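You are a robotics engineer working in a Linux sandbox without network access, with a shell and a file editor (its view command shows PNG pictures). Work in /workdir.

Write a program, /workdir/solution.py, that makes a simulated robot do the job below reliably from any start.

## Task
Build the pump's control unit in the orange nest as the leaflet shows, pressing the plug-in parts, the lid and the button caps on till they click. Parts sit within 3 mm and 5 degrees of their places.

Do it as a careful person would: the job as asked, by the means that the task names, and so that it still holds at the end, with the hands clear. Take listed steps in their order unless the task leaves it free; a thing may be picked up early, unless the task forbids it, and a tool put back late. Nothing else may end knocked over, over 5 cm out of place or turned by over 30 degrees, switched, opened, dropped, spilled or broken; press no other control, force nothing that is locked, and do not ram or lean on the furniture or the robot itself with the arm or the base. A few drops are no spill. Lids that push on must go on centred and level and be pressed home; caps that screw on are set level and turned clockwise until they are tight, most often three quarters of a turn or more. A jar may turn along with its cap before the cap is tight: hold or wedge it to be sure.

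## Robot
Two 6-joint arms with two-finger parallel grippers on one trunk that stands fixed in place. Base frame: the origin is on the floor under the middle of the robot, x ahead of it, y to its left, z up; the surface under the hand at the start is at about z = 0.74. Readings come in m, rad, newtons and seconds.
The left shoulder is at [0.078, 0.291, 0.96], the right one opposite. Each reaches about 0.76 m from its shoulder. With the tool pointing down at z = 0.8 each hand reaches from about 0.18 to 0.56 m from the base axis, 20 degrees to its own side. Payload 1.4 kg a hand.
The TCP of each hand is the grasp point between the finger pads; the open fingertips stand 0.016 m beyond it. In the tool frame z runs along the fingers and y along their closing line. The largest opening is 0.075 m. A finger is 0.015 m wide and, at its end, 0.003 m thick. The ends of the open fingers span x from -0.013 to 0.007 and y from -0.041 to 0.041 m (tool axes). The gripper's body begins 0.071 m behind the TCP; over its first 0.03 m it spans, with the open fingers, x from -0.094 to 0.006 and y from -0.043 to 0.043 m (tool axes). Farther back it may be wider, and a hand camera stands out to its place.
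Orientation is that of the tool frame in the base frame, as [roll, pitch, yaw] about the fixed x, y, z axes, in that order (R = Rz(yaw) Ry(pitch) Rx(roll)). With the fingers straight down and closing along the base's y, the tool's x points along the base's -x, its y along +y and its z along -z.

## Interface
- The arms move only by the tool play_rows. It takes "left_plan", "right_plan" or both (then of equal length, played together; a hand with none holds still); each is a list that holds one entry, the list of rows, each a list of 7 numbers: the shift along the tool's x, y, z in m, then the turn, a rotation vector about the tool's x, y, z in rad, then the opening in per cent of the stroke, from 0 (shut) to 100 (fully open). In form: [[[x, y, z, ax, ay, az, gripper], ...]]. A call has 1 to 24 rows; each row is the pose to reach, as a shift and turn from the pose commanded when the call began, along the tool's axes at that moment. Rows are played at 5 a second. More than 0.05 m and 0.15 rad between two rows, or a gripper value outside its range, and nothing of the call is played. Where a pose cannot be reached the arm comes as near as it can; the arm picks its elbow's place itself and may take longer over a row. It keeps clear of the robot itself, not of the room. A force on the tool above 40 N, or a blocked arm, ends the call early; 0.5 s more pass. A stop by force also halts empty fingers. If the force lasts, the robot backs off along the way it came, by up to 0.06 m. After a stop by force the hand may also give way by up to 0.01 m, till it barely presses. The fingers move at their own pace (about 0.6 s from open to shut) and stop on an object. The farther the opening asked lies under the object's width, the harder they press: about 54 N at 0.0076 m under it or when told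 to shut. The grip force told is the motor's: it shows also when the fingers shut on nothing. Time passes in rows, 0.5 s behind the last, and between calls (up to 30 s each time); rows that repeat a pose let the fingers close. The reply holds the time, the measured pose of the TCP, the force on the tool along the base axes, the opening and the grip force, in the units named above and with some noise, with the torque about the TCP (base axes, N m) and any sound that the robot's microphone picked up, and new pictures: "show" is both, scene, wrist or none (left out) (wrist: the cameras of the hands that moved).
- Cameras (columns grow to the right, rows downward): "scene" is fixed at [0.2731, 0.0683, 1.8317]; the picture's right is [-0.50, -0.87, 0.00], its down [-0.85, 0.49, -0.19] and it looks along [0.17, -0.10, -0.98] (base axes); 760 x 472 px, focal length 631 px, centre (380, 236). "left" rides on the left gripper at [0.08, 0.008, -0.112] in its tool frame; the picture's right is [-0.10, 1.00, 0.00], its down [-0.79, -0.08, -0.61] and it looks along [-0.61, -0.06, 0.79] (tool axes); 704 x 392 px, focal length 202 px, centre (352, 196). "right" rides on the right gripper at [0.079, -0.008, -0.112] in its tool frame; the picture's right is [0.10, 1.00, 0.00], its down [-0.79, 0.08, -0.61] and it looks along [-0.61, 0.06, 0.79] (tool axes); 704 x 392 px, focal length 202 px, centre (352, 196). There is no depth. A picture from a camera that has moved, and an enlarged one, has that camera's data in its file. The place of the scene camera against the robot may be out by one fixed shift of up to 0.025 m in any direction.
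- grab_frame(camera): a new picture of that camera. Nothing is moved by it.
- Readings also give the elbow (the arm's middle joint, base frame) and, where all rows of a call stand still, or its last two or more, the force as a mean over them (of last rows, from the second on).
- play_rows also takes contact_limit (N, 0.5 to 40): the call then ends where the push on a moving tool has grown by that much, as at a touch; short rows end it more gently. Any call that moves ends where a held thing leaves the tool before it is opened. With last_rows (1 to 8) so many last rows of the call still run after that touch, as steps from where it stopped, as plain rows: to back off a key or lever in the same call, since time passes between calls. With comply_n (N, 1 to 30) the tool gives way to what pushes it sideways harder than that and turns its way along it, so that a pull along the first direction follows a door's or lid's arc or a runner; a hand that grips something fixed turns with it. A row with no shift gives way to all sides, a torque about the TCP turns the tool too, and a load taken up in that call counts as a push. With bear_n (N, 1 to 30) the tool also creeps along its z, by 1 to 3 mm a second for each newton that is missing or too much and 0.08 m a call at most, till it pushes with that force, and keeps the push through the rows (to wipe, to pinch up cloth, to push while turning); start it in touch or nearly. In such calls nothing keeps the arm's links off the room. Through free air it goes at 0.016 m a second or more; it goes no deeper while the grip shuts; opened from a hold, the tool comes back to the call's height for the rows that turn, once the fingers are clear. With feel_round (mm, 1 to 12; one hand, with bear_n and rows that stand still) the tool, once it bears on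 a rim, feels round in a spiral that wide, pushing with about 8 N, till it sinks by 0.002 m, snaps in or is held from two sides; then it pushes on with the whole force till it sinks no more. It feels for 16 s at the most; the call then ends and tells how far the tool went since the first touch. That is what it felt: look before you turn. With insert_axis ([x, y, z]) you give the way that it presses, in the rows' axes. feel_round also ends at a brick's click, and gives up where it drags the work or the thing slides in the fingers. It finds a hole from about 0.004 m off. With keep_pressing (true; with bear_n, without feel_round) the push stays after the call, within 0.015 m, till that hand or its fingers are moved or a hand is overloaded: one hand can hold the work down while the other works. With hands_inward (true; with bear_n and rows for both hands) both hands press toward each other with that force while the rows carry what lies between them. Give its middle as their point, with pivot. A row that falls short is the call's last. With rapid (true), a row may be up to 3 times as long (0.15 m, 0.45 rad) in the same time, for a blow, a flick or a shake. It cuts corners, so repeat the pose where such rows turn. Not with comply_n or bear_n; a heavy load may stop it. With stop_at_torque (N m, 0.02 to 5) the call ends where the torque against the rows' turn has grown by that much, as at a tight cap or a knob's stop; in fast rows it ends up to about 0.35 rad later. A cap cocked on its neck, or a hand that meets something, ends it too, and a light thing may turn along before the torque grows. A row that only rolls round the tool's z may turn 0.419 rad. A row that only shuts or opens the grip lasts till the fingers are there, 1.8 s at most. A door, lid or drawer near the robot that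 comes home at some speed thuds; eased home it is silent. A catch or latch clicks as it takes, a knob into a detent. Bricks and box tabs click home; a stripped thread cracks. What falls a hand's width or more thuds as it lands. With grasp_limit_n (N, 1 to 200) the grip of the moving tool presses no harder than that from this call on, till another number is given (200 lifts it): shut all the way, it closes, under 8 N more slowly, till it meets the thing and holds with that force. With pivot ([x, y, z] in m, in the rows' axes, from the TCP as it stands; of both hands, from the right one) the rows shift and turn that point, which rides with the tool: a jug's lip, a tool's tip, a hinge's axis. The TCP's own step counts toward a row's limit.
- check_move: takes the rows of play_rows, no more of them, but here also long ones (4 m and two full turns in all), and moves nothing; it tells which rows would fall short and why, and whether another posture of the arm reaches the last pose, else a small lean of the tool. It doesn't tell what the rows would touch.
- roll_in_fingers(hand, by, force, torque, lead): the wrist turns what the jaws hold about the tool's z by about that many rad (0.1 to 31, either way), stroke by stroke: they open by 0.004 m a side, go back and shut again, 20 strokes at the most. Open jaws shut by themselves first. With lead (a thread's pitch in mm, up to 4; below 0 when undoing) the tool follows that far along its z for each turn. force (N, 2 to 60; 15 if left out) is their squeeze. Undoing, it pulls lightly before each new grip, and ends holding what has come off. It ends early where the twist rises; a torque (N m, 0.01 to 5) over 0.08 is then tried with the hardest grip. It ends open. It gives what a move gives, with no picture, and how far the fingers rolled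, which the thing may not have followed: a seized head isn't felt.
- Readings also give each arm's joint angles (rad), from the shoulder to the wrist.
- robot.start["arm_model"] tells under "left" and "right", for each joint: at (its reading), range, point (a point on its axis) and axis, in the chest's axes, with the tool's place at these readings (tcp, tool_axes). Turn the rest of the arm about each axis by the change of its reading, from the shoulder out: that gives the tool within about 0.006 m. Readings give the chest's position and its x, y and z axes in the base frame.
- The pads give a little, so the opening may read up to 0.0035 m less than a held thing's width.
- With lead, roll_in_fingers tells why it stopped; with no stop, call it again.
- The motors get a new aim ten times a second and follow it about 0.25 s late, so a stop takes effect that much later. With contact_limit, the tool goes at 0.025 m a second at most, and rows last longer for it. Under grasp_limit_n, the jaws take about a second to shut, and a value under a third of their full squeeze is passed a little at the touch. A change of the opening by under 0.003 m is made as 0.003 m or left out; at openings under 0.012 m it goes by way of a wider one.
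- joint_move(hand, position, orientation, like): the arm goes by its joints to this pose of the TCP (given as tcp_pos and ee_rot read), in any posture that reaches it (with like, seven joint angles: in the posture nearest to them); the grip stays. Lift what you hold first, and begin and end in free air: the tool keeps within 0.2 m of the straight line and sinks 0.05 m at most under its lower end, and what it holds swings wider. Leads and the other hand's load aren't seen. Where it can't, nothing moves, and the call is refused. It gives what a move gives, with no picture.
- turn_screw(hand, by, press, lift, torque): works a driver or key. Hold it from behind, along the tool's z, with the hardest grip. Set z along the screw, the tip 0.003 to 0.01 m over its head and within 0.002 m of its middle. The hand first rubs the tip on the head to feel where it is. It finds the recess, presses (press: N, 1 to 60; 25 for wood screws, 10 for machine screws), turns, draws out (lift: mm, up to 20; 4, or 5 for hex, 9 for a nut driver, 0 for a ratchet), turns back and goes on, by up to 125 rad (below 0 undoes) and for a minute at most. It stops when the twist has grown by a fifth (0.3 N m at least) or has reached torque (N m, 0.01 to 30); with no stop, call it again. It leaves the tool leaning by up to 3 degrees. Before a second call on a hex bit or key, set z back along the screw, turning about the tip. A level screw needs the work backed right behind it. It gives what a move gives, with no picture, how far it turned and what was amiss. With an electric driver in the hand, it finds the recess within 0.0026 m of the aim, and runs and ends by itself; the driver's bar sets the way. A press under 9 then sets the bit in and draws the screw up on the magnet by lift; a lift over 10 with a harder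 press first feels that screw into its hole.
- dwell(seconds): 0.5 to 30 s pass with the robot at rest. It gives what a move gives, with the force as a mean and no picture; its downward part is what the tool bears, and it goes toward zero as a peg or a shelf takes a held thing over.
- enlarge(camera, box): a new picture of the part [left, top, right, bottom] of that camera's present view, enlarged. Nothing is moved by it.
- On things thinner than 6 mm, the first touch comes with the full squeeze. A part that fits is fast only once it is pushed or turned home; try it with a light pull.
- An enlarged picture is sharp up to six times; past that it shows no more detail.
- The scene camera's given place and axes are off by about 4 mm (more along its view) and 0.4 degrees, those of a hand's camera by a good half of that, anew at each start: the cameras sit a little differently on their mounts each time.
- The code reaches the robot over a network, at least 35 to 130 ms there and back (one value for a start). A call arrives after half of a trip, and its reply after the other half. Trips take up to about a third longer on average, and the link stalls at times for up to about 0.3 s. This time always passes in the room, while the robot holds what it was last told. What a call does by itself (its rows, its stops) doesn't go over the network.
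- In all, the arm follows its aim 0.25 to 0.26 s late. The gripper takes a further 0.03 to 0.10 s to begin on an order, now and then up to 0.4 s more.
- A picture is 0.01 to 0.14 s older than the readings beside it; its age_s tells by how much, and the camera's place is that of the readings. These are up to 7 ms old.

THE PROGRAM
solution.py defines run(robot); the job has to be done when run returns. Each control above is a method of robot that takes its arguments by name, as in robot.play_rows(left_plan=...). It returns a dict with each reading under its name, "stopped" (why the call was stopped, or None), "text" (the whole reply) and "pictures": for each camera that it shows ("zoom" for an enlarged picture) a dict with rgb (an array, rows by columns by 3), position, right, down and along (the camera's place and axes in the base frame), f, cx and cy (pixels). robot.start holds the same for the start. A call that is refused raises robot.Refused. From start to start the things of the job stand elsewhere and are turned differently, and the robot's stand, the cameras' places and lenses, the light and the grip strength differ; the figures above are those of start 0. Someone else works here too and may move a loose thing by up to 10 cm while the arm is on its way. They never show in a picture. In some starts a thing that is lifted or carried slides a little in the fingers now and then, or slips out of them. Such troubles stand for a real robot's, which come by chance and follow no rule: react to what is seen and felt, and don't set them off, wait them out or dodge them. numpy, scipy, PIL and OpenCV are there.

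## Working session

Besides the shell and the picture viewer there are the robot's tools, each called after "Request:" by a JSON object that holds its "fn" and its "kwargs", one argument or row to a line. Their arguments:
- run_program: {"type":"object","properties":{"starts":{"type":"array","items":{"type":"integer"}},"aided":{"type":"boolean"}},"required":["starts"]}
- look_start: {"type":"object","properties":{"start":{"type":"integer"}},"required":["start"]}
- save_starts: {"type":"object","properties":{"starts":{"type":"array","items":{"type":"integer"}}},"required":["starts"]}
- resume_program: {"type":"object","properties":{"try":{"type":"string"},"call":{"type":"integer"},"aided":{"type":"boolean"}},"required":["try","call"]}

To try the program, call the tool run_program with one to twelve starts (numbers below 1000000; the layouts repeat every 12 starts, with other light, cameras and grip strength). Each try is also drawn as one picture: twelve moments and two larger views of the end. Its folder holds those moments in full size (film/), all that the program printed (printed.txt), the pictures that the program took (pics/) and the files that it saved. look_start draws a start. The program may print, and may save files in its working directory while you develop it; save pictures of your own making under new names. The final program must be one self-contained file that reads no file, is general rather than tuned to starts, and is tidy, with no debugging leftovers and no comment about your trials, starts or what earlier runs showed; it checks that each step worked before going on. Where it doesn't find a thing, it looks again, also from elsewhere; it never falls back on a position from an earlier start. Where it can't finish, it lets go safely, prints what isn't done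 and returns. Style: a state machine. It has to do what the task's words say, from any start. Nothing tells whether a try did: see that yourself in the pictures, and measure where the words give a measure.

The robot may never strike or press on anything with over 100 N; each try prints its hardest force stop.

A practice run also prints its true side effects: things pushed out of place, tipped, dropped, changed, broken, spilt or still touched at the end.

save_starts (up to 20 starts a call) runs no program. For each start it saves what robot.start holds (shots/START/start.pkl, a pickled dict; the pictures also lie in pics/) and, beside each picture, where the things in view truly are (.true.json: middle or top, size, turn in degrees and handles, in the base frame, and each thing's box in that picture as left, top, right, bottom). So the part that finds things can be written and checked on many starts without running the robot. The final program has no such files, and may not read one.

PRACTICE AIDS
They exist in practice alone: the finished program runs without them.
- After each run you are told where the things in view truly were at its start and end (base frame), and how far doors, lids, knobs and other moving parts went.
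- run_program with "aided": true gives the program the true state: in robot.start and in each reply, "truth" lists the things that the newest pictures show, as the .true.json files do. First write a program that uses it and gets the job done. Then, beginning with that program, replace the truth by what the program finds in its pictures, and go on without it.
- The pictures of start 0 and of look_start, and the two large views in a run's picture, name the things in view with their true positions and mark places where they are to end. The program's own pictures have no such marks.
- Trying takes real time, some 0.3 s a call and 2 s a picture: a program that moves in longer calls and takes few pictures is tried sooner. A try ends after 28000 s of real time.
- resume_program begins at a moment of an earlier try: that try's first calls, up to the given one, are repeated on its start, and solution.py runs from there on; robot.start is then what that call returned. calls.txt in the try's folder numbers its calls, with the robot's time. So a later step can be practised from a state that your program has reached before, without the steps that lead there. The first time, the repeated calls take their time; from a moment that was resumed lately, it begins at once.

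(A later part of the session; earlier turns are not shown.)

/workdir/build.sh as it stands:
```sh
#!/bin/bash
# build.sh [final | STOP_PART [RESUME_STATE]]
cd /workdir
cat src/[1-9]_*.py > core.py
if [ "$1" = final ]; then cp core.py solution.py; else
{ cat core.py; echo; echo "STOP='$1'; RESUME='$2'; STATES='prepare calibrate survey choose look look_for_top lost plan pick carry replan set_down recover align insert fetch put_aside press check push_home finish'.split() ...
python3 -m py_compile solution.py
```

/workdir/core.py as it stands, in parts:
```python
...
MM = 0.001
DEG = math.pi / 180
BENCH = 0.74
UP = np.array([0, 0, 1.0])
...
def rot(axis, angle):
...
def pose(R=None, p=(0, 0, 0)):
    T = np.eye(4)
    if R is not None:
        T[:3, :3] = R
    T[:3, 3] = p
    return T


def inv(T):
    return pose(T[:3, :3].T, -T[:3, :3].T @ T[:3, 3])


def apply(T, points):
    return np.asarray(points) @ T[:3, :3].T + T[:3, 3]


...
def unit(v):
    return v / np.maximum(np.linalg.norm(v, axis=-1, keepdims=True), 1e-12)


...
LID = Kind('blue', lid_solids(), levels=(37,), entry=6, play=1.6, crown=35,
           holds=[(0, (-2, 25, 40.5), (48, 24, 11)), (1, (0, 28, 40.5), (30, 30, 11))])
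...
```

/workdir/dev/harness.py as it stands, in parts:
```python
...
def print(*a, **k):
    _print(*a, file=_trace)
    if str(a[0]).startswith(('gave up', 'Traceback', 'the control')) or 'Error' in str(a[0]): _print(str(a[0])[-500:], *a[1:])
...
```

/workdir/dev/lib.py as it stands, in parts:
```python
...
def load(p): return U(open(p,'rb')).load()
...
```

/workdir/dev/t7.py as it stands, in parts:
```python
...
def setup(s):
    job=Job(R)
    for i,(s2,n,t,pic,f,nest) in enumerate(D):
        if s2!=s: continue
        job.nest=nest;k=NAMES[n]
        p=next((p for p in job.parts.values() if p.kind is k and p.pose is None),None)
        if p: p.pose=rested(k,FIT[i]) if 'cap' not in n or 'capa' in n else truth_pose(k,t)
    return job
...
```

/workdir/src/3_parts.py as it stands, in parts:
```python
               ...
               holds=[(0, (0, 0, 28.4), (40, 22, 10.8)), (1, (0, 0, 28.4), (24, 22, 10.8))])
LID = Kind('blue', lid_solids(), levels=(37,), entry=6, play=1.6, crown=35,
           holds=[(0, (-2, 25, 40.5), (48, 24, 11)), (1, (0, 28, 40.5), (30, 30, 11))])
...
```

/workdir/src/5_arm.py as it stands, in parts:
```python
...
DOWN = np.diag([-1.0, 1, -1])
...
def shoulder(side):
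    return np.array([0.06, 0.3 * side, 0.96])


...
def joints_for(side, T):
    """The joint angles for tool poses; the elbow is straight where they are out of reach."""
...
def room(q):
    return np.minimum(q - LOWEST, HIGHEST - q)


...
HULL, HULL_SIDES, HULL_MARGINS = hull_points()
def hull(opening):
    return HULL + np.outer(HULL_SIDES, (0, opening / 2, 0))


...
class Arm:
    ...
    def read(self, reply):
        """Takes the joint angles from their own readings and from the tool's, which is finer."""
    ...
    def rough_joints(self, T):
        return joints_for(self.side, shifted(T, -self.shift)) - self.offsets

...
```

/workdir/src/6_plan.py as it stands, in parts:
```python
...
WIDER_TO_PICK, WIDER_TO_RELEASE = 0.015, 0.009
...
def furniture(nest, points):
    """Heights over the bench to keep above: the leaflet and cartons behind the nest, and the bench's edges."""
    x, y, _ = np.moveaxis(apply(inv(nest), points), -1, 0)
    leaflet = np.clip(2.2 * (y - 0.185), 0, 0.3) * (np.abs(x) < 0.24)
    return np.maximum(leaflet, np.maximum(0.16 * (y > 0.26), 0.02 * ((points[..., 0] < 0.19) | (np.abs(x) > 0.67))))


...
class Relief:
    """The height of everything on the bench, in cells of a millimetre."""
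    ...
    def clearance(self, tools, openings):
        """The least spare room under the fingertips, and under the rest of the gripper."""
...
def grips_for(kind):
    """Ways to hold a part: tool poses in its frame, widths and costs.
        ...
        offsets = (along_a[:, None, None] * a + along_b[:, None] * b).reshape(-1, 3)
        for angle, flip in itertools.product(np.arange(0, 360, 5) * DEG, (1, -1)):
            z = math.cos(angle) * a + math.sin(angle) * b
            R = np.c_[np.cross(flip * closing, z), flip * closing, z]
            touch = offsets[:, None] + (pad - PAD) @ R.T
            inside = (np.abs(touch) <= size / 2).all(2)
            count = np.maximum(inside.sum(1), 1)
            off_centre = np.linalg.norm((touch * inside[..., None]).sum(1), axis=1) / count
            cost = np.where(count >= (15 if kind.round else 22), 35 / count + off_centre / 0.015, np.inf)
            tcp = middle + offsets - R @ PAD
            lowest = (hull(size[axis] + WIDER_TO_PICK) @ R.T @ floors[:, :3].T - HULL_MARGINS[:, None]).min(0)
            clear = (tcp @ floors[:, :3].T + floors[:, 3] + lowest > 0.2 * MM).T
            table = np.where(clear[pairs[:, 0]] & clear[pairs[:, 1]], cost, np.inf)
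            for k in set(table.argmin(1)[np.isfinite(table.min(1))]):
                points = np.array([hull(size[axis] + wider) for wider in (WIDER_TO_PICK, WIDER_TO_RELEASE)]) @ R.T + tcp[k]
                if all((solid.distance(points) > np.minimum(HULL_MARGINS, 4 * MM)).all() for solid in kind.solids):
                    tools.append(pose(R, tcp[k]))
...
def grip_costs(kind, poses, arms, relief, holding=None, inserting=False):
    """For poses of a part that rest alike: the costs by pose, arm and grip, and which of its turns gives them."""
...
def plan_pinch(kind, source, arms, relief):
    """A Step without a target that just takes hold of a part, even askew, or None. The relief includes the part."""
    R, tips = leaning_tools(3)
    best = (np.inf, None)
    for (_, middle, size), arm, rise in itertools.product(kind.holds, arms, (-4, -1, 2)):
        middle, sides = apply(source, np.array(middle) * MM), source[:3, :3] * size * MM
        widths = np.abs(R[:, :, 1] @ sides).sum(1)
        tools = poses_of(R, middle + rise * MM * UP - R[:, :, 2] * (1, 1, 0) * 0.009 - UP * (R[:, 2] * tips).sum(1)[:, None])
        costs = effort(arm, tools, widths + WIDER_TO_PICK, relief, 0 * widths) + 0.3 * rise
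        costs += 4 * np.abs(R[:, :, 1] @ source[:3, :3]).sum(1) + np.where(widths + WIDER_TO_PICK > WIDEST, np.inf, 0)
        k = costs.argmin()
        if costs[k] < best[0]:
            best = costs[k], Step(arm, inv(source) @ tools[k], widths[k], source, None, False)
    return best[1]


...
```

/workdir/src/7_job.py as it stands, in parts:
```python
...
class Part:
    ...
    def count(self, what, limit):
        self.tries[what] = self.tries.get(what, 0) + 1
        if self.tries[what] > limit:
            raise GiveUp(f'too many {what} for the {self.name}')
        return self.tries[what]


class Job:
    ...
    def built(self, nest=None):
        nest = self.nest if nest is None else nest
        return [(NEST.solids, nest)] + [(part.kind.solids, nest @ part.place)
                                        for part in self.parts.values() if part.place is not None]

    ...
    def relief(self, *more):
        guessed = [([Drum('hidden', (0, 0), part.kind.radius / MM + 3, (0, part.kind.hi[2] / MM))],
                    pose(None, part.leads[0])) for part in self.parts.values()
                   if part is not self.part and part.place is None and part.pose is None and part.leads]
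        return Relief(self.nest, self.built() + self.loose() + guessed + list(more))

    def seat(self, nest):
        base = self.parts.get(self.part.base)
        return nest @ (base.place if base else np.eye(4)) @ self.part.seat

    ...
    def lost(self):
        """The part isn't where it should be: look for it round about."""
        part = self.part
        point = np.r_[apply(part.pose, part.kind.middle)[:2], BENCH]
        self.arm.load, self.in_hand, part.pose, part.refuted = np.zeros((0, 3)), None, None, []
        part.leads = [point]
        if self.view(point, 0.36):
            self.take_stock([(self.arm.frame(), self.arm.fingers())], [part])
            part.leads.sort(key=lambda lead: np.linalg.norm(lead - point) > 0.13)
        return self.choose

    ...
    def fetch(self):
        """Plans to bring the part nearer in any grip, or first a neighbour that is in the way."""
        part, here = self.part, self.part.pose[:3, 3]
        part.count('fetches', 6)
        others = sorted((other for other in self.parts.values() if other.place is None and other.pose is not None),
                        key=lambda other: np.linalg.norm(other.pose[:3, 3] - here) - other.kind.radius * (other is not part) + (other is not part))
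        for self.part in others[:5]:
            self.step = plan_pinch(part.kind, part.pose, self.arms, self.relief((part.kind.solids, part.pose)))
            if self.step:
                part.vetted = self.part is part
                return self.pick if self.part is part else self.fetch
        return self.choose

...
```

```bash
cd /workdir/dev; cat > t23.py <<'EOF'
from t7 import *
np.set_printoptions(precision=2,suppress=True,linewidth=200)
for s in map(int,sys.argv[1:]):
    job=setup(s)
    for p in list(job.parts.values())[:7]:
        job.part=p;p.place=inv(job.nest)@job.seat(job.nest)
    job.part=p=job.parts['lid'];seat=job.seat(job.nest);rel=job.relief()
    grips,widths,firm=grips_for(LID)
    print(s,job.nest[:3,3].round(3),len(grips),'lid at',(p.pose[:3,3]*1000).round(),round(math.degrees(math.atan2(p.pose[1,0],p.pose[0,0]))))
    for a in job.arms:
        tools=seat@grips
        q=a.rough_joints(tools);ok=(np.abs(tools[:,2,1])<0.2)&(tools[:,2,2]<-0.4)
        tips,rest=rel.clearance(tools,widths+WIDER_TO_RELEASE)
        c=grip_costs(LID,seat[None],[a],rel,None,True)[0][0,0]
        c0=grip_costs(LID,p.pose[None],[a],rel)[0][0,0]
        order=np.argsort(-room(q).min(1)+10*~ok)[:7]
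        for k in order: print(a.hand,k,widths[k].round(3),'tilt',round(math.degrees(math.acos(-tools[k,2,2]))*np.sign(-tools[k,2,0])),'q',np.degrees(q[k]).round(),'room',room(q[k]).min().round(2),(tips[k]*1000).round(1),(rest[k]*1000).round(1),firm[k].round(1),c[k].round(1),c0[k].round(1))
EOF
python3 t23.py 13 20 14
```

```text
13 [0.52 0.05 0.75] 40 lid at [ 623. -188.  740.] 42
left 19 0.048 tilt 25 q [-29.  56.  60.  42.  12.  27.] room 0.63 34.2 74.9 1.4 3.4 inf
left 18 0.048 tilt 20 q [-28.  62.  47.  53.   9.  27.] room 0.41 34.6 77.6 1.4 3.1 inf
left 22 0.03 tilt -20 q [-17.  63.  51.  60. -19. 108.] room 0.17 31.2 42.1 1.3 2.3 inf
left 24 0.03 tilt -15 q [-19.  65.  46.  64. -14. 109.] room 0.15 30.7 47.0 1.3 2.4 inf
left 20 0.03 tilt 25 q [-24.  69.  33.  67. -23. -64.] room 0.15 32.0 77.1 1.4 10.7 inf
left 26 0.03 tilt -10 q [-20.  67.  40.  70.  -9. 110.] room 0.13 29.0 50.6 1.1 4.0 inf
left 28 0.03 tilt -5 q [-22.  72.  30.  77.  -5. 112.] room 0.1 28.4 55.1 1.1 10.6 inf
right 6 0.048 tilt -10 q [ 32.  82.  14.  92.   5. -32.] room -0.18 36.4 83.1 1.1 inf 6.2
right 4 0.048 tilt -15 q [ 32.  83.  14.  96.   8. -31.] room -0.18 37.9 82.4 1.3 inf 2.7
right 10 0.048 tilt 0 q [ 34.  81.  14.  85.   0. -34.] room -0.18 34.6 81.7 0.8 inf inf
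right 8 0.048 tilt -5 q [ 33.  82.  14.  89.   3. -33.] room -0.18 36.0 83.2 1.1 inf inf
right 12 0.048 tilt 5 q [ 35.  80.  14.  82.  -3. -34.] room -0.18 35.1 81.9 1.1 inf inf
right 14 0.048 tilt 10 q [ 35.  80.  14.  78.  -6. -35.] room -0.18 34.5 80.5 1.1 inf inf
right 29 0.03 tilt 0 q [  32.   80.   14.   86.   -0. -122.] room -0.18 25.1 81.9 0.8 inf inf
20 [0.57 0.05 0.75] 40 lid at [ 596. -143.  740.] 174
left 6 0.048 tilt -10 q [-22.  82.  14.  93.  -4.  22.] room -0.18 41.4 83.1 1.1 inf inf
left 4 0.048 tilt -15 q [-22.  83.  14.  97.  -6.  21.] room -0.18 42.0 82.4 1.3 inf inf
left 10 0.048 tilt 0 q [-23.  81.  14.  85.  -0.  23.] room -0.18 39.1 81.7 0.8 inf inf
left 8 0.048 tilt -5 q [-23.  81.  14.  89.  -2.  23.] room -0.18 40.8 83.2 1.1 inf inf
left 12 0.048 tilt 5 q [-24.  80.  14.  81.   2.  24.] room -0.18 39.5 81.9 1.1 inf inf
left 14 0.048 tilt 10 q [-24.  80.  14.  77.   4.  24.] room -0.18 38.9 80.5 1.1 inf inf
left 25 0.03 tilt 10 q [-26.  80.  14.  82.  -9. -64.] room -0.18 32.2 75.4 1.1 inf inf
right 6 0.048 tilt -10 q [ 30.  83.  14.  92.   5. -30.] room -0.18 41.4 83.1 1.1 inf 9.7
right 4 0.048 tilt -15 q [ 30.  84.  14.  96.   7. -29.] room -0.18 42.0 82.4 1.3 inf 4.5
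right 10 0.048 tilt 0 q [ 31.  82.  14.  85.   0. -31.] room -0.18 39.1 81.7 0.8 inf inf
right 8 0.048 tilt -5 q [ 31.  82.  14.  88.   3. -30.] room -0.18 40.8 83.2 1.1 inf inf
right 12 0.048 tilt 5 q [ 32.  81.  14.  81.  -3. -32.] room -0.18 39.5 81.9 1.1 inf inf
right 14 0.048 tilt 10 q [ 33.  81.  14.  77.  -5. -32.] room -0.18 38.9 80.5 1.1 inf inf
right 29 0.03 tilt 0 q [  30.   81.   14.   85.   -0. -120.] room -0.18 28.8 82.3 0.8 inf inf
14 [ 0.52 -0.    0.75] 40 lid at [ 592. -215.  740.] 105
left 19 0.048 tilt 25 q [-34.  66.  41.  52.  13.  31.] room 0.29 34.2 74.9 1.4 5.8 inf
left 22 0.03 tilt -20 q [-22.  69.  39.  64. -18. 113.] room 0.08 31.2 42.1 1.3 inf inf
left 24 0.03 tilt -15 q [-24.  74.  27.  73. -14. 114.] room 0.05 30.7 47.0 1.3 inf inf
left 6 0.048 tilt -10 q [-28.  82.  14.  93.  -5.  28.] room -0.18 36.4 83.1 1.1 inf inf
left 12 0.048 tilt 5 q [-30.  80.  14.  82.   3.  30.] room -0.18 35.1 81.9 1.1 inf inf
left 4 0.048 tilt -15 q [-28.  83.  14.  97.  -7.  27.] room -0.18 37.9 82.4 1.3 inf inf
left 10 0.048 tilt 0 q [-29.  81.  14.  86.  -0.  29.] room -0.18 34.6 81.7 0.8 inf inf
right 19 0.048 tilt 25 q [ 34.  67.  38.  53. -14. -31.] room 0.25 34.2 74.9 1.4 6.6 inf
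right 37 0.03 tilt -20 q [  22.   69.   39.   64.   18. -114.] room 0.08 22.3 61.4 1.3 inf 1.0
right 35 0.03 tilt -15 q [  24.   74.   28.   72.   14. -114.] room 0.06 23.6 66.9 1.3 inf 0.8
right 6 0.048 tilt -10 q [ 28.  82.  14.  93.   5. -28.] room -0.18 36.4 83.1 1.1 inf inf
right 12 0.048 tilt 5 q [ 30.  80.  14.  82.  -3. -30.] room -0.18 35.1 81.9 1.1 inf inf
right 14 0.048 tilt 10 q [ 31.  79.  14.  78.  -5. -31.] room -0.18 34.5 80.5 1.1 inf inf
right 10 0.048 tilt 0 q [ 30.  81.  14.  86.   0. -30.] room -0.18 34.6 81.7 0.8 inf inf
```

```bash
cd /workdir/dev; cat > t24.py <<'EOF'
from t7 import *
np.set_printoptions(precision=2,suppress=True,linewidth=200)
rows=[]
for i,(s,n,t,pic,f,nest) in enumerate(D):
    c=np.array(t['centre'][:2]);r=min(np.hypot(c[0]-.06,c[1]-.3*k) for k in(1,-1))
    rows.append((round(r,3),s,n,(c*1000).round()))
for r in sorted(rows,key=lambda r:-r[0])[:14]: print(r)
job=setup(16);a=job.arms[1]
for lean in range(44,62,2):
    R=rot('z',math.atan2(.14,.675))@rot('y',-lean*DEG)@DOWN
    H=hull(0.03)@R.T
    low=H[:,2].min(); tipl=H[HULL_MARGINS<2*MM,2].min(); caml=H[HULL_SIDES==0,2].min()
    z=BENCH+0.002-tipl
    for d in np.arange(0.75,0.6,-0.001):
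        T=pose(R,shoulder(-1)*(1,1,0)+d*unit(np.array([.675,.14,0]))+z*UP)
        q=joints_for(-1,T)
        if q[2]>0.44: break
    print(lean,'tcp r',round(d,3),'tip mid r',round(d+0.0157*math.sin(lean*DEG),3),'cam over tip',round((caml-tipl)*1000,1),np.degrees(q).round())
EOF
python3 t24.py; python3 - <<'EOF'
import pickle
s=pickle.load(open('/workdir/shots/0/start.pkl','rb'))
for j in s['arm_model']['right']['joints'] if 'joints' in s['arm_model']['right'] else []: print(j)
EOF
```

```text
(np.float64(0.692), 19, 'number display', array([693., -21.]))
(np.float64(0.689), 12, 'fuse carrier', array([ 740., -192.]))
(np.float64(0.689), 16, 'white button cap', array([ 735., -160.]))
(np.float64(0.684), 21, 'yellow button cap', array([ 730., -163.]))
(np.float64(0.649), 22, 'capacitor', array([682., 116.]))
(np.float64(0.638), 17, 'blue lid', array([656., -73.]))
(np.float64(0.636), 22, 'white button cap', array([639.,  36.]))
(np.float64(0.635), 12, 'yellow button cap', array([638.,  36.]))
(np.float64(0.631), 17, 'circuit board', array([680., 417.]))
(np.float64(0.631), 20, 'number display', array([ 690., -335.]))
(np.float64(0.631), 23, 'white button cap', array([ 672., -148.]))
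(np.float64(0.625), 21, 'white button cap', array([649.,  92.]))
(np.float64(0.623), 13, 'heat sink', array([674., 196.]))
(np.float64(0.623), 23, 'blue lid', array([626., -40.]))
44 tcp r 0.668 tip mid r 0.679 cam over tip 28.8 [12. 83. 27. 25.  0.  0.]
46 tcp r 0.675 tip mid r 0.686 cam over tip 23.8 [12. 84. 27. 23. -0. -0.]
48 tcp r 0.682 tip mid r 0.694 cam over tip 18.7 [12. 85. 27. 21. -0.  0.]
50 tcp r 0.689 tip mid r 0.701 cam over tip 13.6 [12. 86. 26. 18.  0.  0.]
52 tcp r 0.695 tip mid r 0.707 cam over tip 8.5 [12. 86. 26. 15.  0.  0.]
54 tcp r 0.701 tip mid r 0.714 cam over tip 3.4 [12. 87. 26. 13. -0. -0.]
56 tcp r 0.707 tip mid r 0.72 cam over tip -2.2 [12. 88. 26. 10.  0. -0.]
58 tcp r 0.712 tip mid r 0.725 cam over tip -8.0 [12. 88. 26.  7. -0. -0.]
60 tcp r 0.717 tip mid r 0.731 cam over tip -13.9 [12. 89. 26.  4.  0.  0.]
```

```bash
cd /workdir; sed -i 's/levels=(37,), entry=6/levels=(35.5, 37), entry=6/' src/3_parts.py; sed -i 's/count >= (15 if kind.round else 22)/count >= 15/' src/6_plan.py; ./build.sh; cd dev; cat > t25.py <<'EOF'
from t7 import *
np.set_printoptions(precision=2,suppress=True,linewidth=200)
job=setup(16)
for p in job.parts.values(): print(p.name,(p.pose[:3,3]*1000).round())
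print(job.nest[:3,3])
p=job.part=[p for p in job.parts.values() if p.pose[0,3]>0.72][0]
rel=Relief(job.nest,job.built())
print(grip_costs(p.kind,p.pose[None],job.arms,rel)[0].min())
print(plan_pinch(p.kind,p.pose,job.arms,rel))
print(plan_pinch(p.kind,p.pose,job.arms,Relief(job.nest,job.built()+[(p.kind.solids,p.pose)])))
g,w,c=grips_for(p.kind);print([(round(math.degrees(math.acos(-T[2,2]))*np.sign(-T[2,0])),round(x,1)) for T,x,ww in zip(g,c,w) if ww>.015 and T[2,2]<0])
print(furniture(job.nest,p.pose[:3,3]),furniture(job.nest,p.pose[:3,3]+(0.015,0,0)))
EOF
python3 t25.py
```

```text
case [311. 243. 740.]
heat sink [605. 239. 740.]
board [627. 469. 740.]
capacitor [639.  87. 750.]
relay [ 508. -275.  747.]
fuse carrier [ 346. -143.  746.]
display [424. -11. 746.]
lid [559. -74. 740.]
red cap [292. -10. 740.]
yellow cap [ 496. -384.  740.]
first white cap [ 497. -239.  740.]
second white cap [ 735. -160.  740.]
[0.52 0.1  0.75]
inf
None
None
[(85, np.float64(1.3)), (-85, np.float64(1.3)), (80, np.float64(1.3)), (-80, np.float64(1.3)), (75, np.float64(1.3)), (-75, np.float64(1.3)), (70, np.float64(1.3)), (-70, np.float64(1.3)), (65, np.float64(1.3)), (-65, np.float64(1.3)), (60, np.float64(1.4)), (-60, np.float64(1.4)), (55, np.float64(1.3)), (-55, np.float64(1.4)), (50, np.float64(2.1)), (50, np.float64(1.3)), (-50, np.float64(1.4)), (45, np.float64(2.1)), (-45, np.float64(1.3)), (40, np.float64(1.8)), (-40, np.float64(1.5)), (-40, np.float64(2.2)), (35, np.float64(2.5)), (35, np.float64(1.9)), (-35, np.float64(2.2)), (30, np.float64(1.9)), (-30, np.float64(2.0)), (25, np.float64(2.5)), (25, np.float64(1.9)), (-25, np.float64(2.1)), (20, np.float64(1.7)), (-20, np.float64(2.1)), (15, np.float64(1.8)), (15, np.float64(2.4)), (-15, np.float64(2.5)), (-15, np.float64(1.9)),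 (10, np.float64(2.5)), (10, np.float64(1.8)), (-10, np.float64(1.9)), (5, np.float64(1.6)), (5, np.float64(2.0)), (-5, np.float64(2.0)), (-5, np.float64(1.7)), (0, np.float64(2.4)), (0, np.float64(1.9)), (0, np.float64(1.5)), (0, np.float64(2.4)), (0, np.float64(1.9)), (0, np.float64(1.5)), (-5, np.float64(2.0)), (-5, np.float64(1.7)), (5, np.float64(2.0)), (5, np.float64(1.6)), (-10, np.float64(1.9)), (10, np.float64(2.5)), (10, np.float64(1.8)), (-15, np.float64(1.9)), (-15, np.float64(2.5)), (15, np.float64(1.8)), (15, np.float64(2.4)), (-20, np.float64(2.1)), (20, np.float64(1.7)), (-25, np.float64(2.1)), (25, np.float64(1.9)), (25, np.float64(2.5)), (-30, np.float64(2.0)), (30, np.float64(1.9)), (-35, np.float64(2.2)), (35, np.float64(1.9)), (35, np.float64(2.5)), (-40, np.float64(1.5)), (-40, np.float64(2.2)), (40, np.float64(1.8)), (-45, np.float64(1.3)), (45, np.float64(2.1)), (-50, np.float64(1.4)), (50, np.float64(2.1)), (50, np.float64(1.3)), (-55, np.float64(1.4)), (55, np.float64(1.3)), (-60, np.float64(1.4)), (60, np.float64(1.4)), (-65, np.float64(1.3)), (65, np.float64(1.3)), (-70, np.float64(1.3)), (70, np.float64(1.3)), (-75, np.float64(1.3)), (75, np.float64(1.3)), (-80, np.float64(1.3)), (80, np.float64(1.3)), (-85, np.float64(1.3)), (85, np.float64(1.3)), (-90, np.float64(1.1)), (90, np.float64(1.1))]
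0.0 0.0
```

```bash
cd /workdir/dev; cat > t25.py <<'EOF'
from t7 import *
np.set_printoptions(precision=2,suppress=True,linewidth=200)
job=setup(16);a=job.arms[1]
p=job.part=[p for p in job.parts.values() if p.pose[0,3]>0.72][0]
rel=Relief(job.nest,job.built())
g,w,c=grips_for(p.kind)
T=(p.pose@p.kind.turns[:,None]@g).reshape(-1,4,4);W=np.tile(w,len(p.kind.turns))
q=a.rough_joints(T);tips,rest=rel.clearance(T,W+WIDER_TO_PICK)
ok=(np.abs(T[:,2,1])<.2)&(tips>0)&(rest>-0.005)
for k in np.argsort(-room(q).min(1)+10*~ok)[:8]: print(np.degrees(q[k]).round(1),round(math.degrees(math.acos(-T[k,2,2]))),(T[k,:3,3]*1000).round(1),tips[k].round(4),rest[k].round(4))
EOF
python3 t25.py; python3 - <<'EOF'
import pickle,numpy as np
s=pickle.load(open('/workdir/shots/0/start.pkl','rb'))
m=s['arm_model']['right'];print(m.keys())
for k,v in m.items():
    if isinstance(v,list) and isinstance(v[0],dict):
        print([j['range'] for j in v])
EOF
```

```text
[  9.6  74.1  69.4 -33.2   8.8   3.2] 70 [ 723.3 -164.   747.2] -0.0611 -0.0515
[  9.6  74.1  69.4 -33.2   8.8   3.2] 70 [ 723.3 -164.   747.2] -0.0611 -0.0515
[ 13.9  74.2  69.3 -33.1  -9.3  -3.4] 70 [ 722.7 -160.9  747.2] -0.0721 -0.0515
[ 13.9  74.2  69.3 -33.1  -9.3  -3.4] 70 [ 722.7 -160.9  747.2] -0.0721 -0.0515
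[  9.5  75.3  71.9 -42.    9.2   2.5] 75 [ 723.9 -163.8  748.7] -0.0621 -0.0628
[  9.5  75.3  71.9 -42.    9.2   2.5] 75 [ 723.9 -163.8  748.7] -0.0621 -0.0628
[ 14.1  75.3  71.8 -41.9  -9.7  -2.6] 75 [ 723.2 -160.8  748.7] -0.0731 -0.0628
[ 14.1  75.3  71.8 -41.9  -9.7  -2.6] 75 [ 723.2 -160.8  748.7] -0.0731 -0.0628
dict_keys(['at', 'range', 'point', 'axis', 'slides', 'tcp', 'tool_axes'])
```

```bash
cd /workdir; ls shots/ | head -30; ls shots/4 shots/4/pics; python3 - <<'EOF'
import json
d=json.load(open('/workdir/shots/4/pics/000_scene.true.json'))
for t in (d if isinstance(d,list) else d.get('things',d)):
    print({k:t[k] for k in t if k in('name','centre','size','yaw','top')})
EOF
```

```text
0
1
10
11
12
13
14
15
16
17
18
19
2
20
21
22
23
3
4
5
6
7
8
9
shots/4:
pics
start.pkl

shots/4/pics:
000_left.json
000_left.png
000_left.true.json
000_right.json
000_right.png
000_right.true.json
000_scene.json
000_scene.png
000_scene.true.json
{'name': 'black case', 'centre': [0.313, 0.242, 0.75], 'size': [0.136, 0.104, 0.02], 'yaw': 16.0}
{'name': 'heat sink', 'centre': [0.606, 0.239, 0.756], 'size': [0.014, 0.06, 0.032], 'yaw': 101.0}
{'name': 'circuit board', 'centre': [0.629, 0.467, 0.754], 'size': [0.103, 0.09, 0.028], 'yaw': 95.0}
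{'name': 'capacitor', 'centre': [0.646, 0.102, 0.75], 'size': [0.02, 0.02, 0.03], 'yaw': -117.0}
{'name': 'relay', 'centre': [0.518, -0.284, 0.746], 'size': [0.022, 0.013, 0.024], 'yaw': 47.0}
{'name': 'fuse carrier', 'centre': [0.354, -0.149, 0.746], 'size': [0.024, 0.012, 0.019], 'yaw': 55.0}
{'name': 'number display', 'centre': [0.409, -0.018, 0.749], 'size': [0.04, 0.022, 0.034], 'yaw': -68.0}
{'name': 'blue lid', 'centre': [0.558, -0.066, 0.763], 'size': [0.136, 0.122, 0.046], 'yaw': 18.0}
{'name': 'red button cap', 'centre': [0.292, -0.01, 0.746], 'size': [0.016, 0.016, 0.012], 'yaw': 137.0}
{'name': 'yellow button cap', 'centre': [0.496, -0.384, 0.746], 'size': [0.016, 0.016, 0.012], 'yaw': -41.0}
{'name': 'white button cap', 'centre': [0.735, -0.16, 0.746], 'size': [0.016, 0.016, 0.012], 'yaw': 19.0}
{'name': 'white button cap', 'centre': [0.497, -0.239, 0.746], 'size': [0.016, 0.016, 0.012], 'yaw': 20.0}
```

View /workdir/shots/4/pics/000_scene.png

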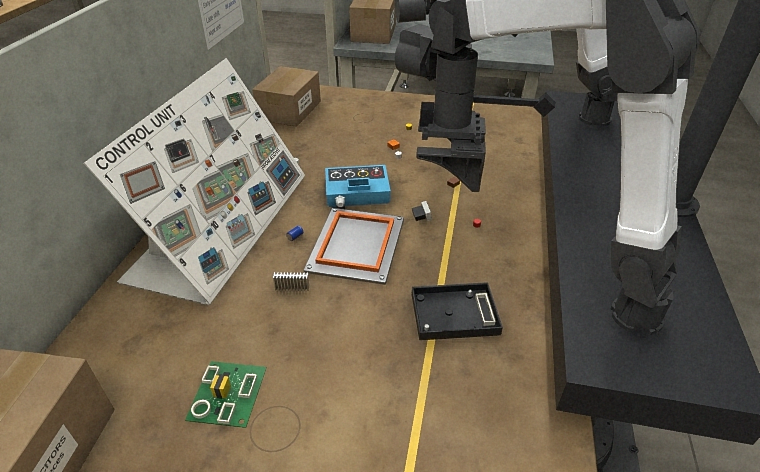

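```bash
cd /workdir; python3 - <<'EOF'
import json,numpy as np
c=json.load(open('shots/4/pics/000_scene.json'))
P=np.array(c['position']);R=np.array([c['right'],c['down'],c['along']]).T
def hit(u,v,z=0.74):
    d=R@np.array([(u-c['cx'])/c['f'],(v-c['cy'])/c['f'],1]);return P+d*(z-P[2])/d[2]
n=np.mean([hit(*p,0.748) for p in((329,208),(405,216),(385,281),(305,271))],0)
print(n)
for p in((209,303),(305,172),(297,160),(117,282)): print(p,(hit(*p)-n).round(3))
for z in(.9,.95,1.0,1.05): print(z,(hit(85,165,z)-n).round(3),(hit(226,58,z)-n).round(3))
EOF
```

```text
[0.50839273 0.08554316 0.748     ]
(209, 303) [ 0.215  0.204 -0.008]
(305, 172) [ 0.181 -0.229 -0.008]
(297, 160) [ 0.216 -0.276 -0.008]
(117, 282) [ 0.402  0.19  -0.008]
0.9 [0.492 0.064 0.152] [ 0.454 -0.465  0.152]
0.95 [0.425 0.13  0.202] [ 0.391 -0.348  0.202]
1.0 [0.358 0.197 0.252] [ 0.328 -0.231  0.252]
1.05 [0.292 0.264 0.302] [ 0.265 -0.113  0.302]
```

```bash
cd /workdir; python3 - <<'EOF'
import re
p='src/6_plan.py';s=open(p).read()
s=s.replace("np.clip(2.2 * (y - 0.185), 0, 0.3) * (np.abs(x) < 0.24)","np.clip(2 * (y - 0.19 + 0.07 * x), 0, 0.3) * (np.abs(x) < 0.23)")
open(p,'w').write(s)
EOF
./build.sh; cd dev; time python3 t7.py
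```

```text
12 | case: l3>0/e66 | heat: l14 l60>-0/e57 | boar: l20 l20>-5/e68 | capa: l20 l20>-0/e55 | rela: l22 l22>5/e63 | fuse: r24[50/e38] r24 l12>-5/e50 | disp: r40 l40 l22>-10/e53 | lid: r30 l30>-10/e51 | red : l16>0/e60 | yell: r16[50/e36] l16>0/e66 | firs: r16 l16>0/e58 | seco: r16>25/e50
13 | case: l3 l3>0/e49 | heat: l60 l60>5/e49 | boar: l25>15/e55 | capa: l20 l20>-10/e53 | rela: r22 l22>5/e50 | fuse: r19 l24 l24>25/e54 | disp: r40 l22>-15/e48 | lid: r48 l30>-20/e51 | red : l16>0/e63 | yell: l16>0/e57 | firs: r16>25/e58 | seco: l16>-15/e57
14 | case: l3>10/e46 | heat: l60 l60>-5/e56 | boar: l25>20/e45 | capa: r20 r20>-0/e57 | rela: r22 l22>20/e67 | fuse: r24 r12>-10/e54 | disp: r40 l22>-25/e47 | lid: r30>-25/e46 | red : r16>25/e54 | yell: r16>20/e49 | firs: r16>-15/e51 | seco: r16>-5/e53
15 | case: l3>-0/e83 | heat: l60>0/e55 | boar: l20>10/e57 | capa: r20 l20>5/e53 | rela: r22 r22 l13>-5/e82 | fuse: r19 r24 l12>-5/e50 | disp: l40 l22>-10/e53 | lid: r48 l30>-10/e51 | red : l16>0/e60 | yell: r16 l16>0/e66 | firs: r16 l16>0/e58 | seco: r16>25/e51
16 | seco: FETCH r16[53/e41] | case: l3>0/e66 | heat: l14>20/e82 | boar: l25 l20>-5/e68 | capa: l30 l20 l20>0/e55 | rela: r24 l22 l13>-5/e81 | fuse: r24 l12>-5/e50 | disp: l40 l22>-10/e53 | lid: r30 l30>-10/e51 | red : l16>0/e60 | yell: r16 l16>0/e66 | firs: r16 l16>0/e58 | seco: r16>25/e51
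17 | case: l3>-0/e69 | heat: l60>-5/e47 | boar: l25 l20>-5/e48 | capa: l20 l20>-5/e54 | rela: l24 l22 l13>0/e63 | fuse: l24 l24>25/e58 | disp: r40 r40 l40>20/e46 | lid: r48 l48>25/e58 | red : l16>-20/e60 | yell: l16>-5/e54 | firs: l16>-5/e51 | seco: l16>-10/e52
18 | case: r3>10/e58 | heat: l60>30/e52 | boar: l20 r20>-20/e73 | capa: l20 r20>-5/e70 | rela: r24 l22 r13>10/e53 | fuse: r24 r12>-5/e59 | disp: r40 r22>-15/e48 | lid: r48>20/e46 | red : r16[35/e45] r16>-10/e52 | yell: r16>-5/e51 | firs: r16>-20/e62 | seco: r16>0/e63
19 | case: l3>0/e66 | heat: l60>0/e55 | boar: l20>25/e69 | capa: r20 l20>0/e62 | rela: r24 r22 l13>-5/e82 | fuse: l24 l24 l12>-5/e51 GAVE UP too many fetches for the display [681. -10.]
20 | disp: FETCH r43[53/e52] | case: l3 l3>-10/e60 | heat: l14>20/e50 | boar: l20 l20>-25/e46 | capa: r30 l20>-40/e58 | rela: r22 l13>-10/e55 | fuse: r19 l24 l24>35/e51 | disp: r40 l40>30/e51 | lid: r30 l48>30/e44 | red : r16 l16>-15/e52 | yell: r16 l16>-15/e47 | firs: l16>30/e61 | seco: l16>25/e46
21 | seco: FETCH l5[41/e58] | case: l3>10/e84 | heat: l60>-0/e66 | boar: l25 l20>-5/e74 | capa: l20 l20>-5/e63 | rela: r22 l13>0/e84 | fuse: l24 l12>5/e52 | disp: r40 r40 l22>-5/e56 | lid: r30 l30>-5/e54 | red : l16>25/e80 | yell: r16[50/e42] l16>0/e65 | firs: r16 l16>0/e69 | seco: l16>0/e64
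22 | capa: FETCH l27[47/e53] | case: l3>0/e65 | heat: l14 l60>-0/e56 | boar: l20>-5/e68 | capa: l30 l20 l20>0/e54 | rela: l22 l13>-5/e81 | fuse: l24 l12>-5/e49 | disp: r40 l22>-10/e52 | lid: r48 l30>-10/e50 | red : r16 l16>0/e60 | yell: r16 l16>0/e65 | firs: r16 l16>0/e60 | seco: r16[50/e39] l16>0/e53
23 | case: l3>0/e77 | heat: l60>20/e64 | boar: l25 l20>-5/e74 | capa: r20 l20>0/e65 | rela: r22 l13>0/e84 | fuse: r24 l24 l12>5/e52 | disp: r40 r40 l22>-5/e56 | lid: r48 l30>-5/e54 | red : l16>0/e70 | yell: r16 l16>0/e65 | firs: r16 l16>0/e69 | seco: l16>-5/e64
real	1m33.979s
user	2m54.320s
sys	0m6.603s
```

```bash
cd /workdir; python3 - <<'EOF'
import json,numpy as np
from PIL import Image
ims=[]
for s in (7,9,0,8):
    c=json.load(open(f'shots/{s}/pics/000_scene.json'))
    P=np.array(c['position']);R=np.array([c['right'],c['down'],c['along']]).T
    p=(np.array([0.68,0.03,0.74])-P)@R;u,v=c['cx']+c['f']*p[0]/p[2],c['cy']+c['f']*p[1]/p[2]
    ims.append(Image.open(f'shots/{s}/pics/000_scene.png').crop((u-130,v-130,u+130,v+130)).resize((520,520),Image.LANCZOS))
o=Image.new('RGB',(1040,1040))
for i,m in enumerate(ims):o.paste(m,(i%2*520,i//2*520))
o.save('v/o.png')
EOF
```

```text
(no output)
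```

View /workdir/v/o.png

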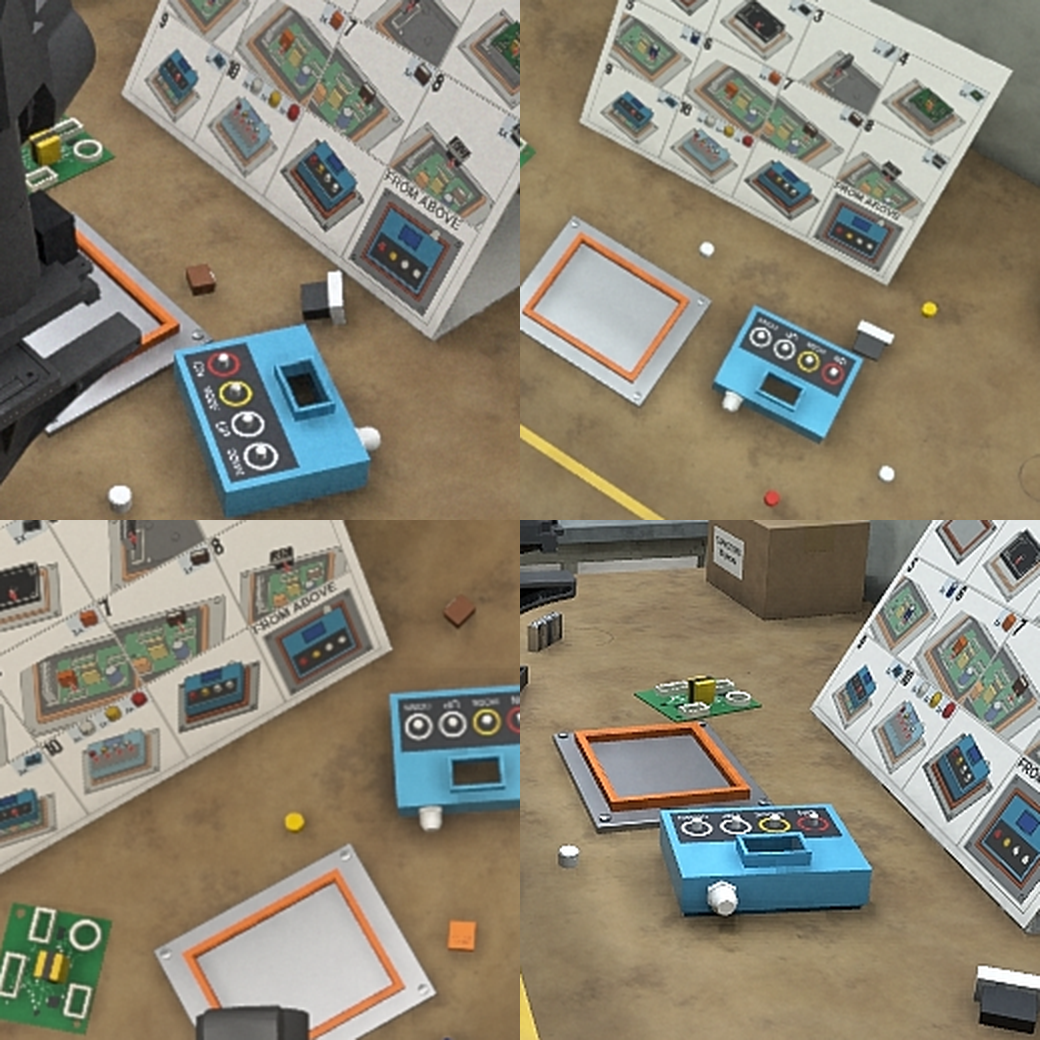

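```bash
cd /workdir; python3 - <<'EOF'
import json,numpy as np
pts={7:[(122,97),(430,341),(201,279,.748)],9:[(578-520,122),(889-520,284),(707-520,248,.748)],0:[(0,872-520),(392,651-520),(294,822-520,.748)],8:[(811-520,709-520),(1027-520,931-520),(569-520,856-520,.748)]}
for s,pp in pts.items():
    c=json.load(open(f'shots/{s}/pics/000_scene.json'));d=json.load(open(f'shots/{s}/pics/000_scene.true.json'))
    P=np.array(c['position']);R=np.array([c['right'],c['down'],c['along']]).T
    p=(np.array([0.68,0.03,0.74])-P)@R;u0,v0=c['cx']+c['f']*p[0]/p[2]-130,c['cy']+c['f']*p[1]/p[2]-130
    def hit(u,v,z=0.74):
        d=R@np.array([(u0+u/2-c['cx'])/c['f'],(v0+v/2-c['cy'])/c['f'],1]);return P+d*(z-P[2])/d[2]
    r=hit(*pp[2]);t=min((np.array(t['centre']) for t in (d if isinstance(d,list) else d['things'])),key=lambda x:np.linalg.norm(x-r))
    nest={7:(.52,.1),9:(.52,.15),0:(.52,.1),8:(.57,.05)}[s]
    print(s,(t-r).round(3),[(hit(*q)+t-r)[:2].round(3)-nest for q in pp[:2]])
EOF
```

```text
7 [ 0.01   0.026 -0.002] [array([0.216, 0.215]), array([ 0.215, -0.198])]
9 [ 0.008 -0.017 -0.002] [array([0.188, 0.165]), array([ 0.213, -0.259])]
0 [ 0.011  0.014 -0.002] [array([0.21 , 0.185]), array([ 0.22 , -0.221])]
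8 [-0.004 -0.009 -0.002] [array([0.2  , 0.127]), array([ 0.184, -0.299])]
```

```bash
cd /workdir; sed -i 's/np.clip(2 \* (y - 0.19 + 0.07 \* x), 0, 0.3)/np.clip(2 * (y - 0.195), 0, 0.3)/' src/6_plan.py; ./build.sh; cd dev; time python3 t7.py 19 16
```

```text
19 | lid: FETCH r49[32/e54] | disp: FETCH r38[56/e41] | case: l3>0/e66 | heat: l60>0/e55 | boar: l20>25/e69 | capa: r20 l20>0/e62 | rela: r22 l13>-5/e82 | fuse: l24 l24 l12>-5/e51 | disp: r40 l22>-10/e54 | lid: r48 l30>-10/e51 | red : r16 l16>0/e61 | yell: r16 l16>0/e66 | firs: l16>-15/e64 | seco: l16>0/e55
16 | case: l3>0/e66 | heat: l14>20/e82 | boar: l25 l20>-5/e68 | capa: l30 l20 l20>0/e55 | rela: r24 r22 l13>-5/e81 | fuse: r24 l12>-5/e50 | disp: l40 l22>-10/e53 | lid: r30 l30>-10/e51 | red : l16>0/e60 | yell: r16 l16>0/e66 | firs: r16 l16>0/e58 | seco: r16[50/e35] l16>0/e54
real	0m22.764s
user	0m41.827s
sys	0m1.269s
```

```bash
cd /workdir; python3 - <<'EOF'
p='src/6_plan.py';s=open(p).read()
s=s.replace("""        middle, sides = apply(source, np.array(middle) * MM), source[:3, :3] * size * MM
        widths = np.abs(R[:, :, 1] @ sides).sum(1)
""","""        middle = apply(source, np.array(middle) * MM)
        widths = np.abs(closing) @ size * MM if kind.large else np.ptp(closing @ kind.corners.T, axis=1)
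""")
s=s.replace("""    best = (np.inf, None)
    for (_, middle, size), arm""","""    closing, best = R[:, :, 1] @ source[:3, :3], (np.inf, None)
    for (_, middle, size), arm""")
s=s.replace("costs += 4 * np.abs(R[:, :, 1] @ source[:3, :3]).sum(1) +","costs += 4 * np.abs(closing).sum(1) +")
open(p,'w').write(s)
p='src/7_job.py';s=open(p).read()
a=s.index("        part, here = self.part, self.part.pose[:3, 3]\n");b=s.index("            self.step = plan_pinch")
s=s[:a]+"""        part = self.part
        part.count('fetches', 6)
        lying = [other for other in self.parts.values() if other.place is None and other.pose is not None]
        for self.part in sorted(lying, key=lambda other: np.linalg.norm((other.pose - part.pose)[:3, 3])):
"""+s[b:]
open(p,'w').write(s)
EOF
./build.sh; cd dev; time python3 t7.py 19 21 22 20
```

```text
19 | lid: FETCH r49[32/e54] | disp: FETCH r50[56/e45] | case: l3>0/e66 | heat: l60>0/e55 | boar: l20>25/e69 | capa: r20 l20>0/e62 | rela: r22 l13>-5/e82 | fuse: l24 l24 l12>-5/e51 | disp: r40 l22>-10/e54 | lid: r48 l30>-10/e51 | red : r16 l16>0/e61 | yell: r16 l16>0/e66 | firs: l16>-15/e64 | seco: l16>0/e55
21 | seco: FETCH l16[41/e58] | case: l3>10/e84 | heat: l60>-0/e66 | boar: l25 l20>-5/e74 | capa: l20 l20>-5/e63 | rela: r22 l13>0/e84 | fuse: l24 l12>5/e52 | disp: r40 r40 l22>-5/e56 | lid: r30 l30>-5/e54 | red : l16>25/e80 | yell: r16[50/e42] l16>0/e65 | firs: r16 l16>0/e69 | seco: l16>0/e64
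22 | capa: FETCH l27[47/e53] | case: l3>0/e65 | heat: l14 l60>-0/e56 | boar: l20>-5/e68 | capa: l30 l20 l20>0/e54 | rela: l22 l13>-5/e81 | fuse: l24 l12>-5/e49 | disp: r40 l22>-10/e52 | lid: r48 l30>-10/e50 | red : r16 l16>0/e60 | yell: r16 l16>0/e65 | firs: r16 l16>0/e60 | seco: r16[50/e39] l16>0/e53
20 | disp: FETCH r47[53/e52] | case: l3 l3>-10/e60 | heat: l14>20/e50 | boar: l20 l20>-25/e46 | capa: r30 l20>-40/e58 | rela: r22 l13>-10/e55 | fuse: r19 l24 l24>35/e51 | disp: r40 l40>30/e51 | lid: r30 l48>30/e44 | red : r16 l16>-15/e52 | yell: r16 l16>-15/e47 | firs: l16>30/e61 | seco: l16>25/e46
real	0m40.465s
user	1m16.186s
sys	0m2.585s
```

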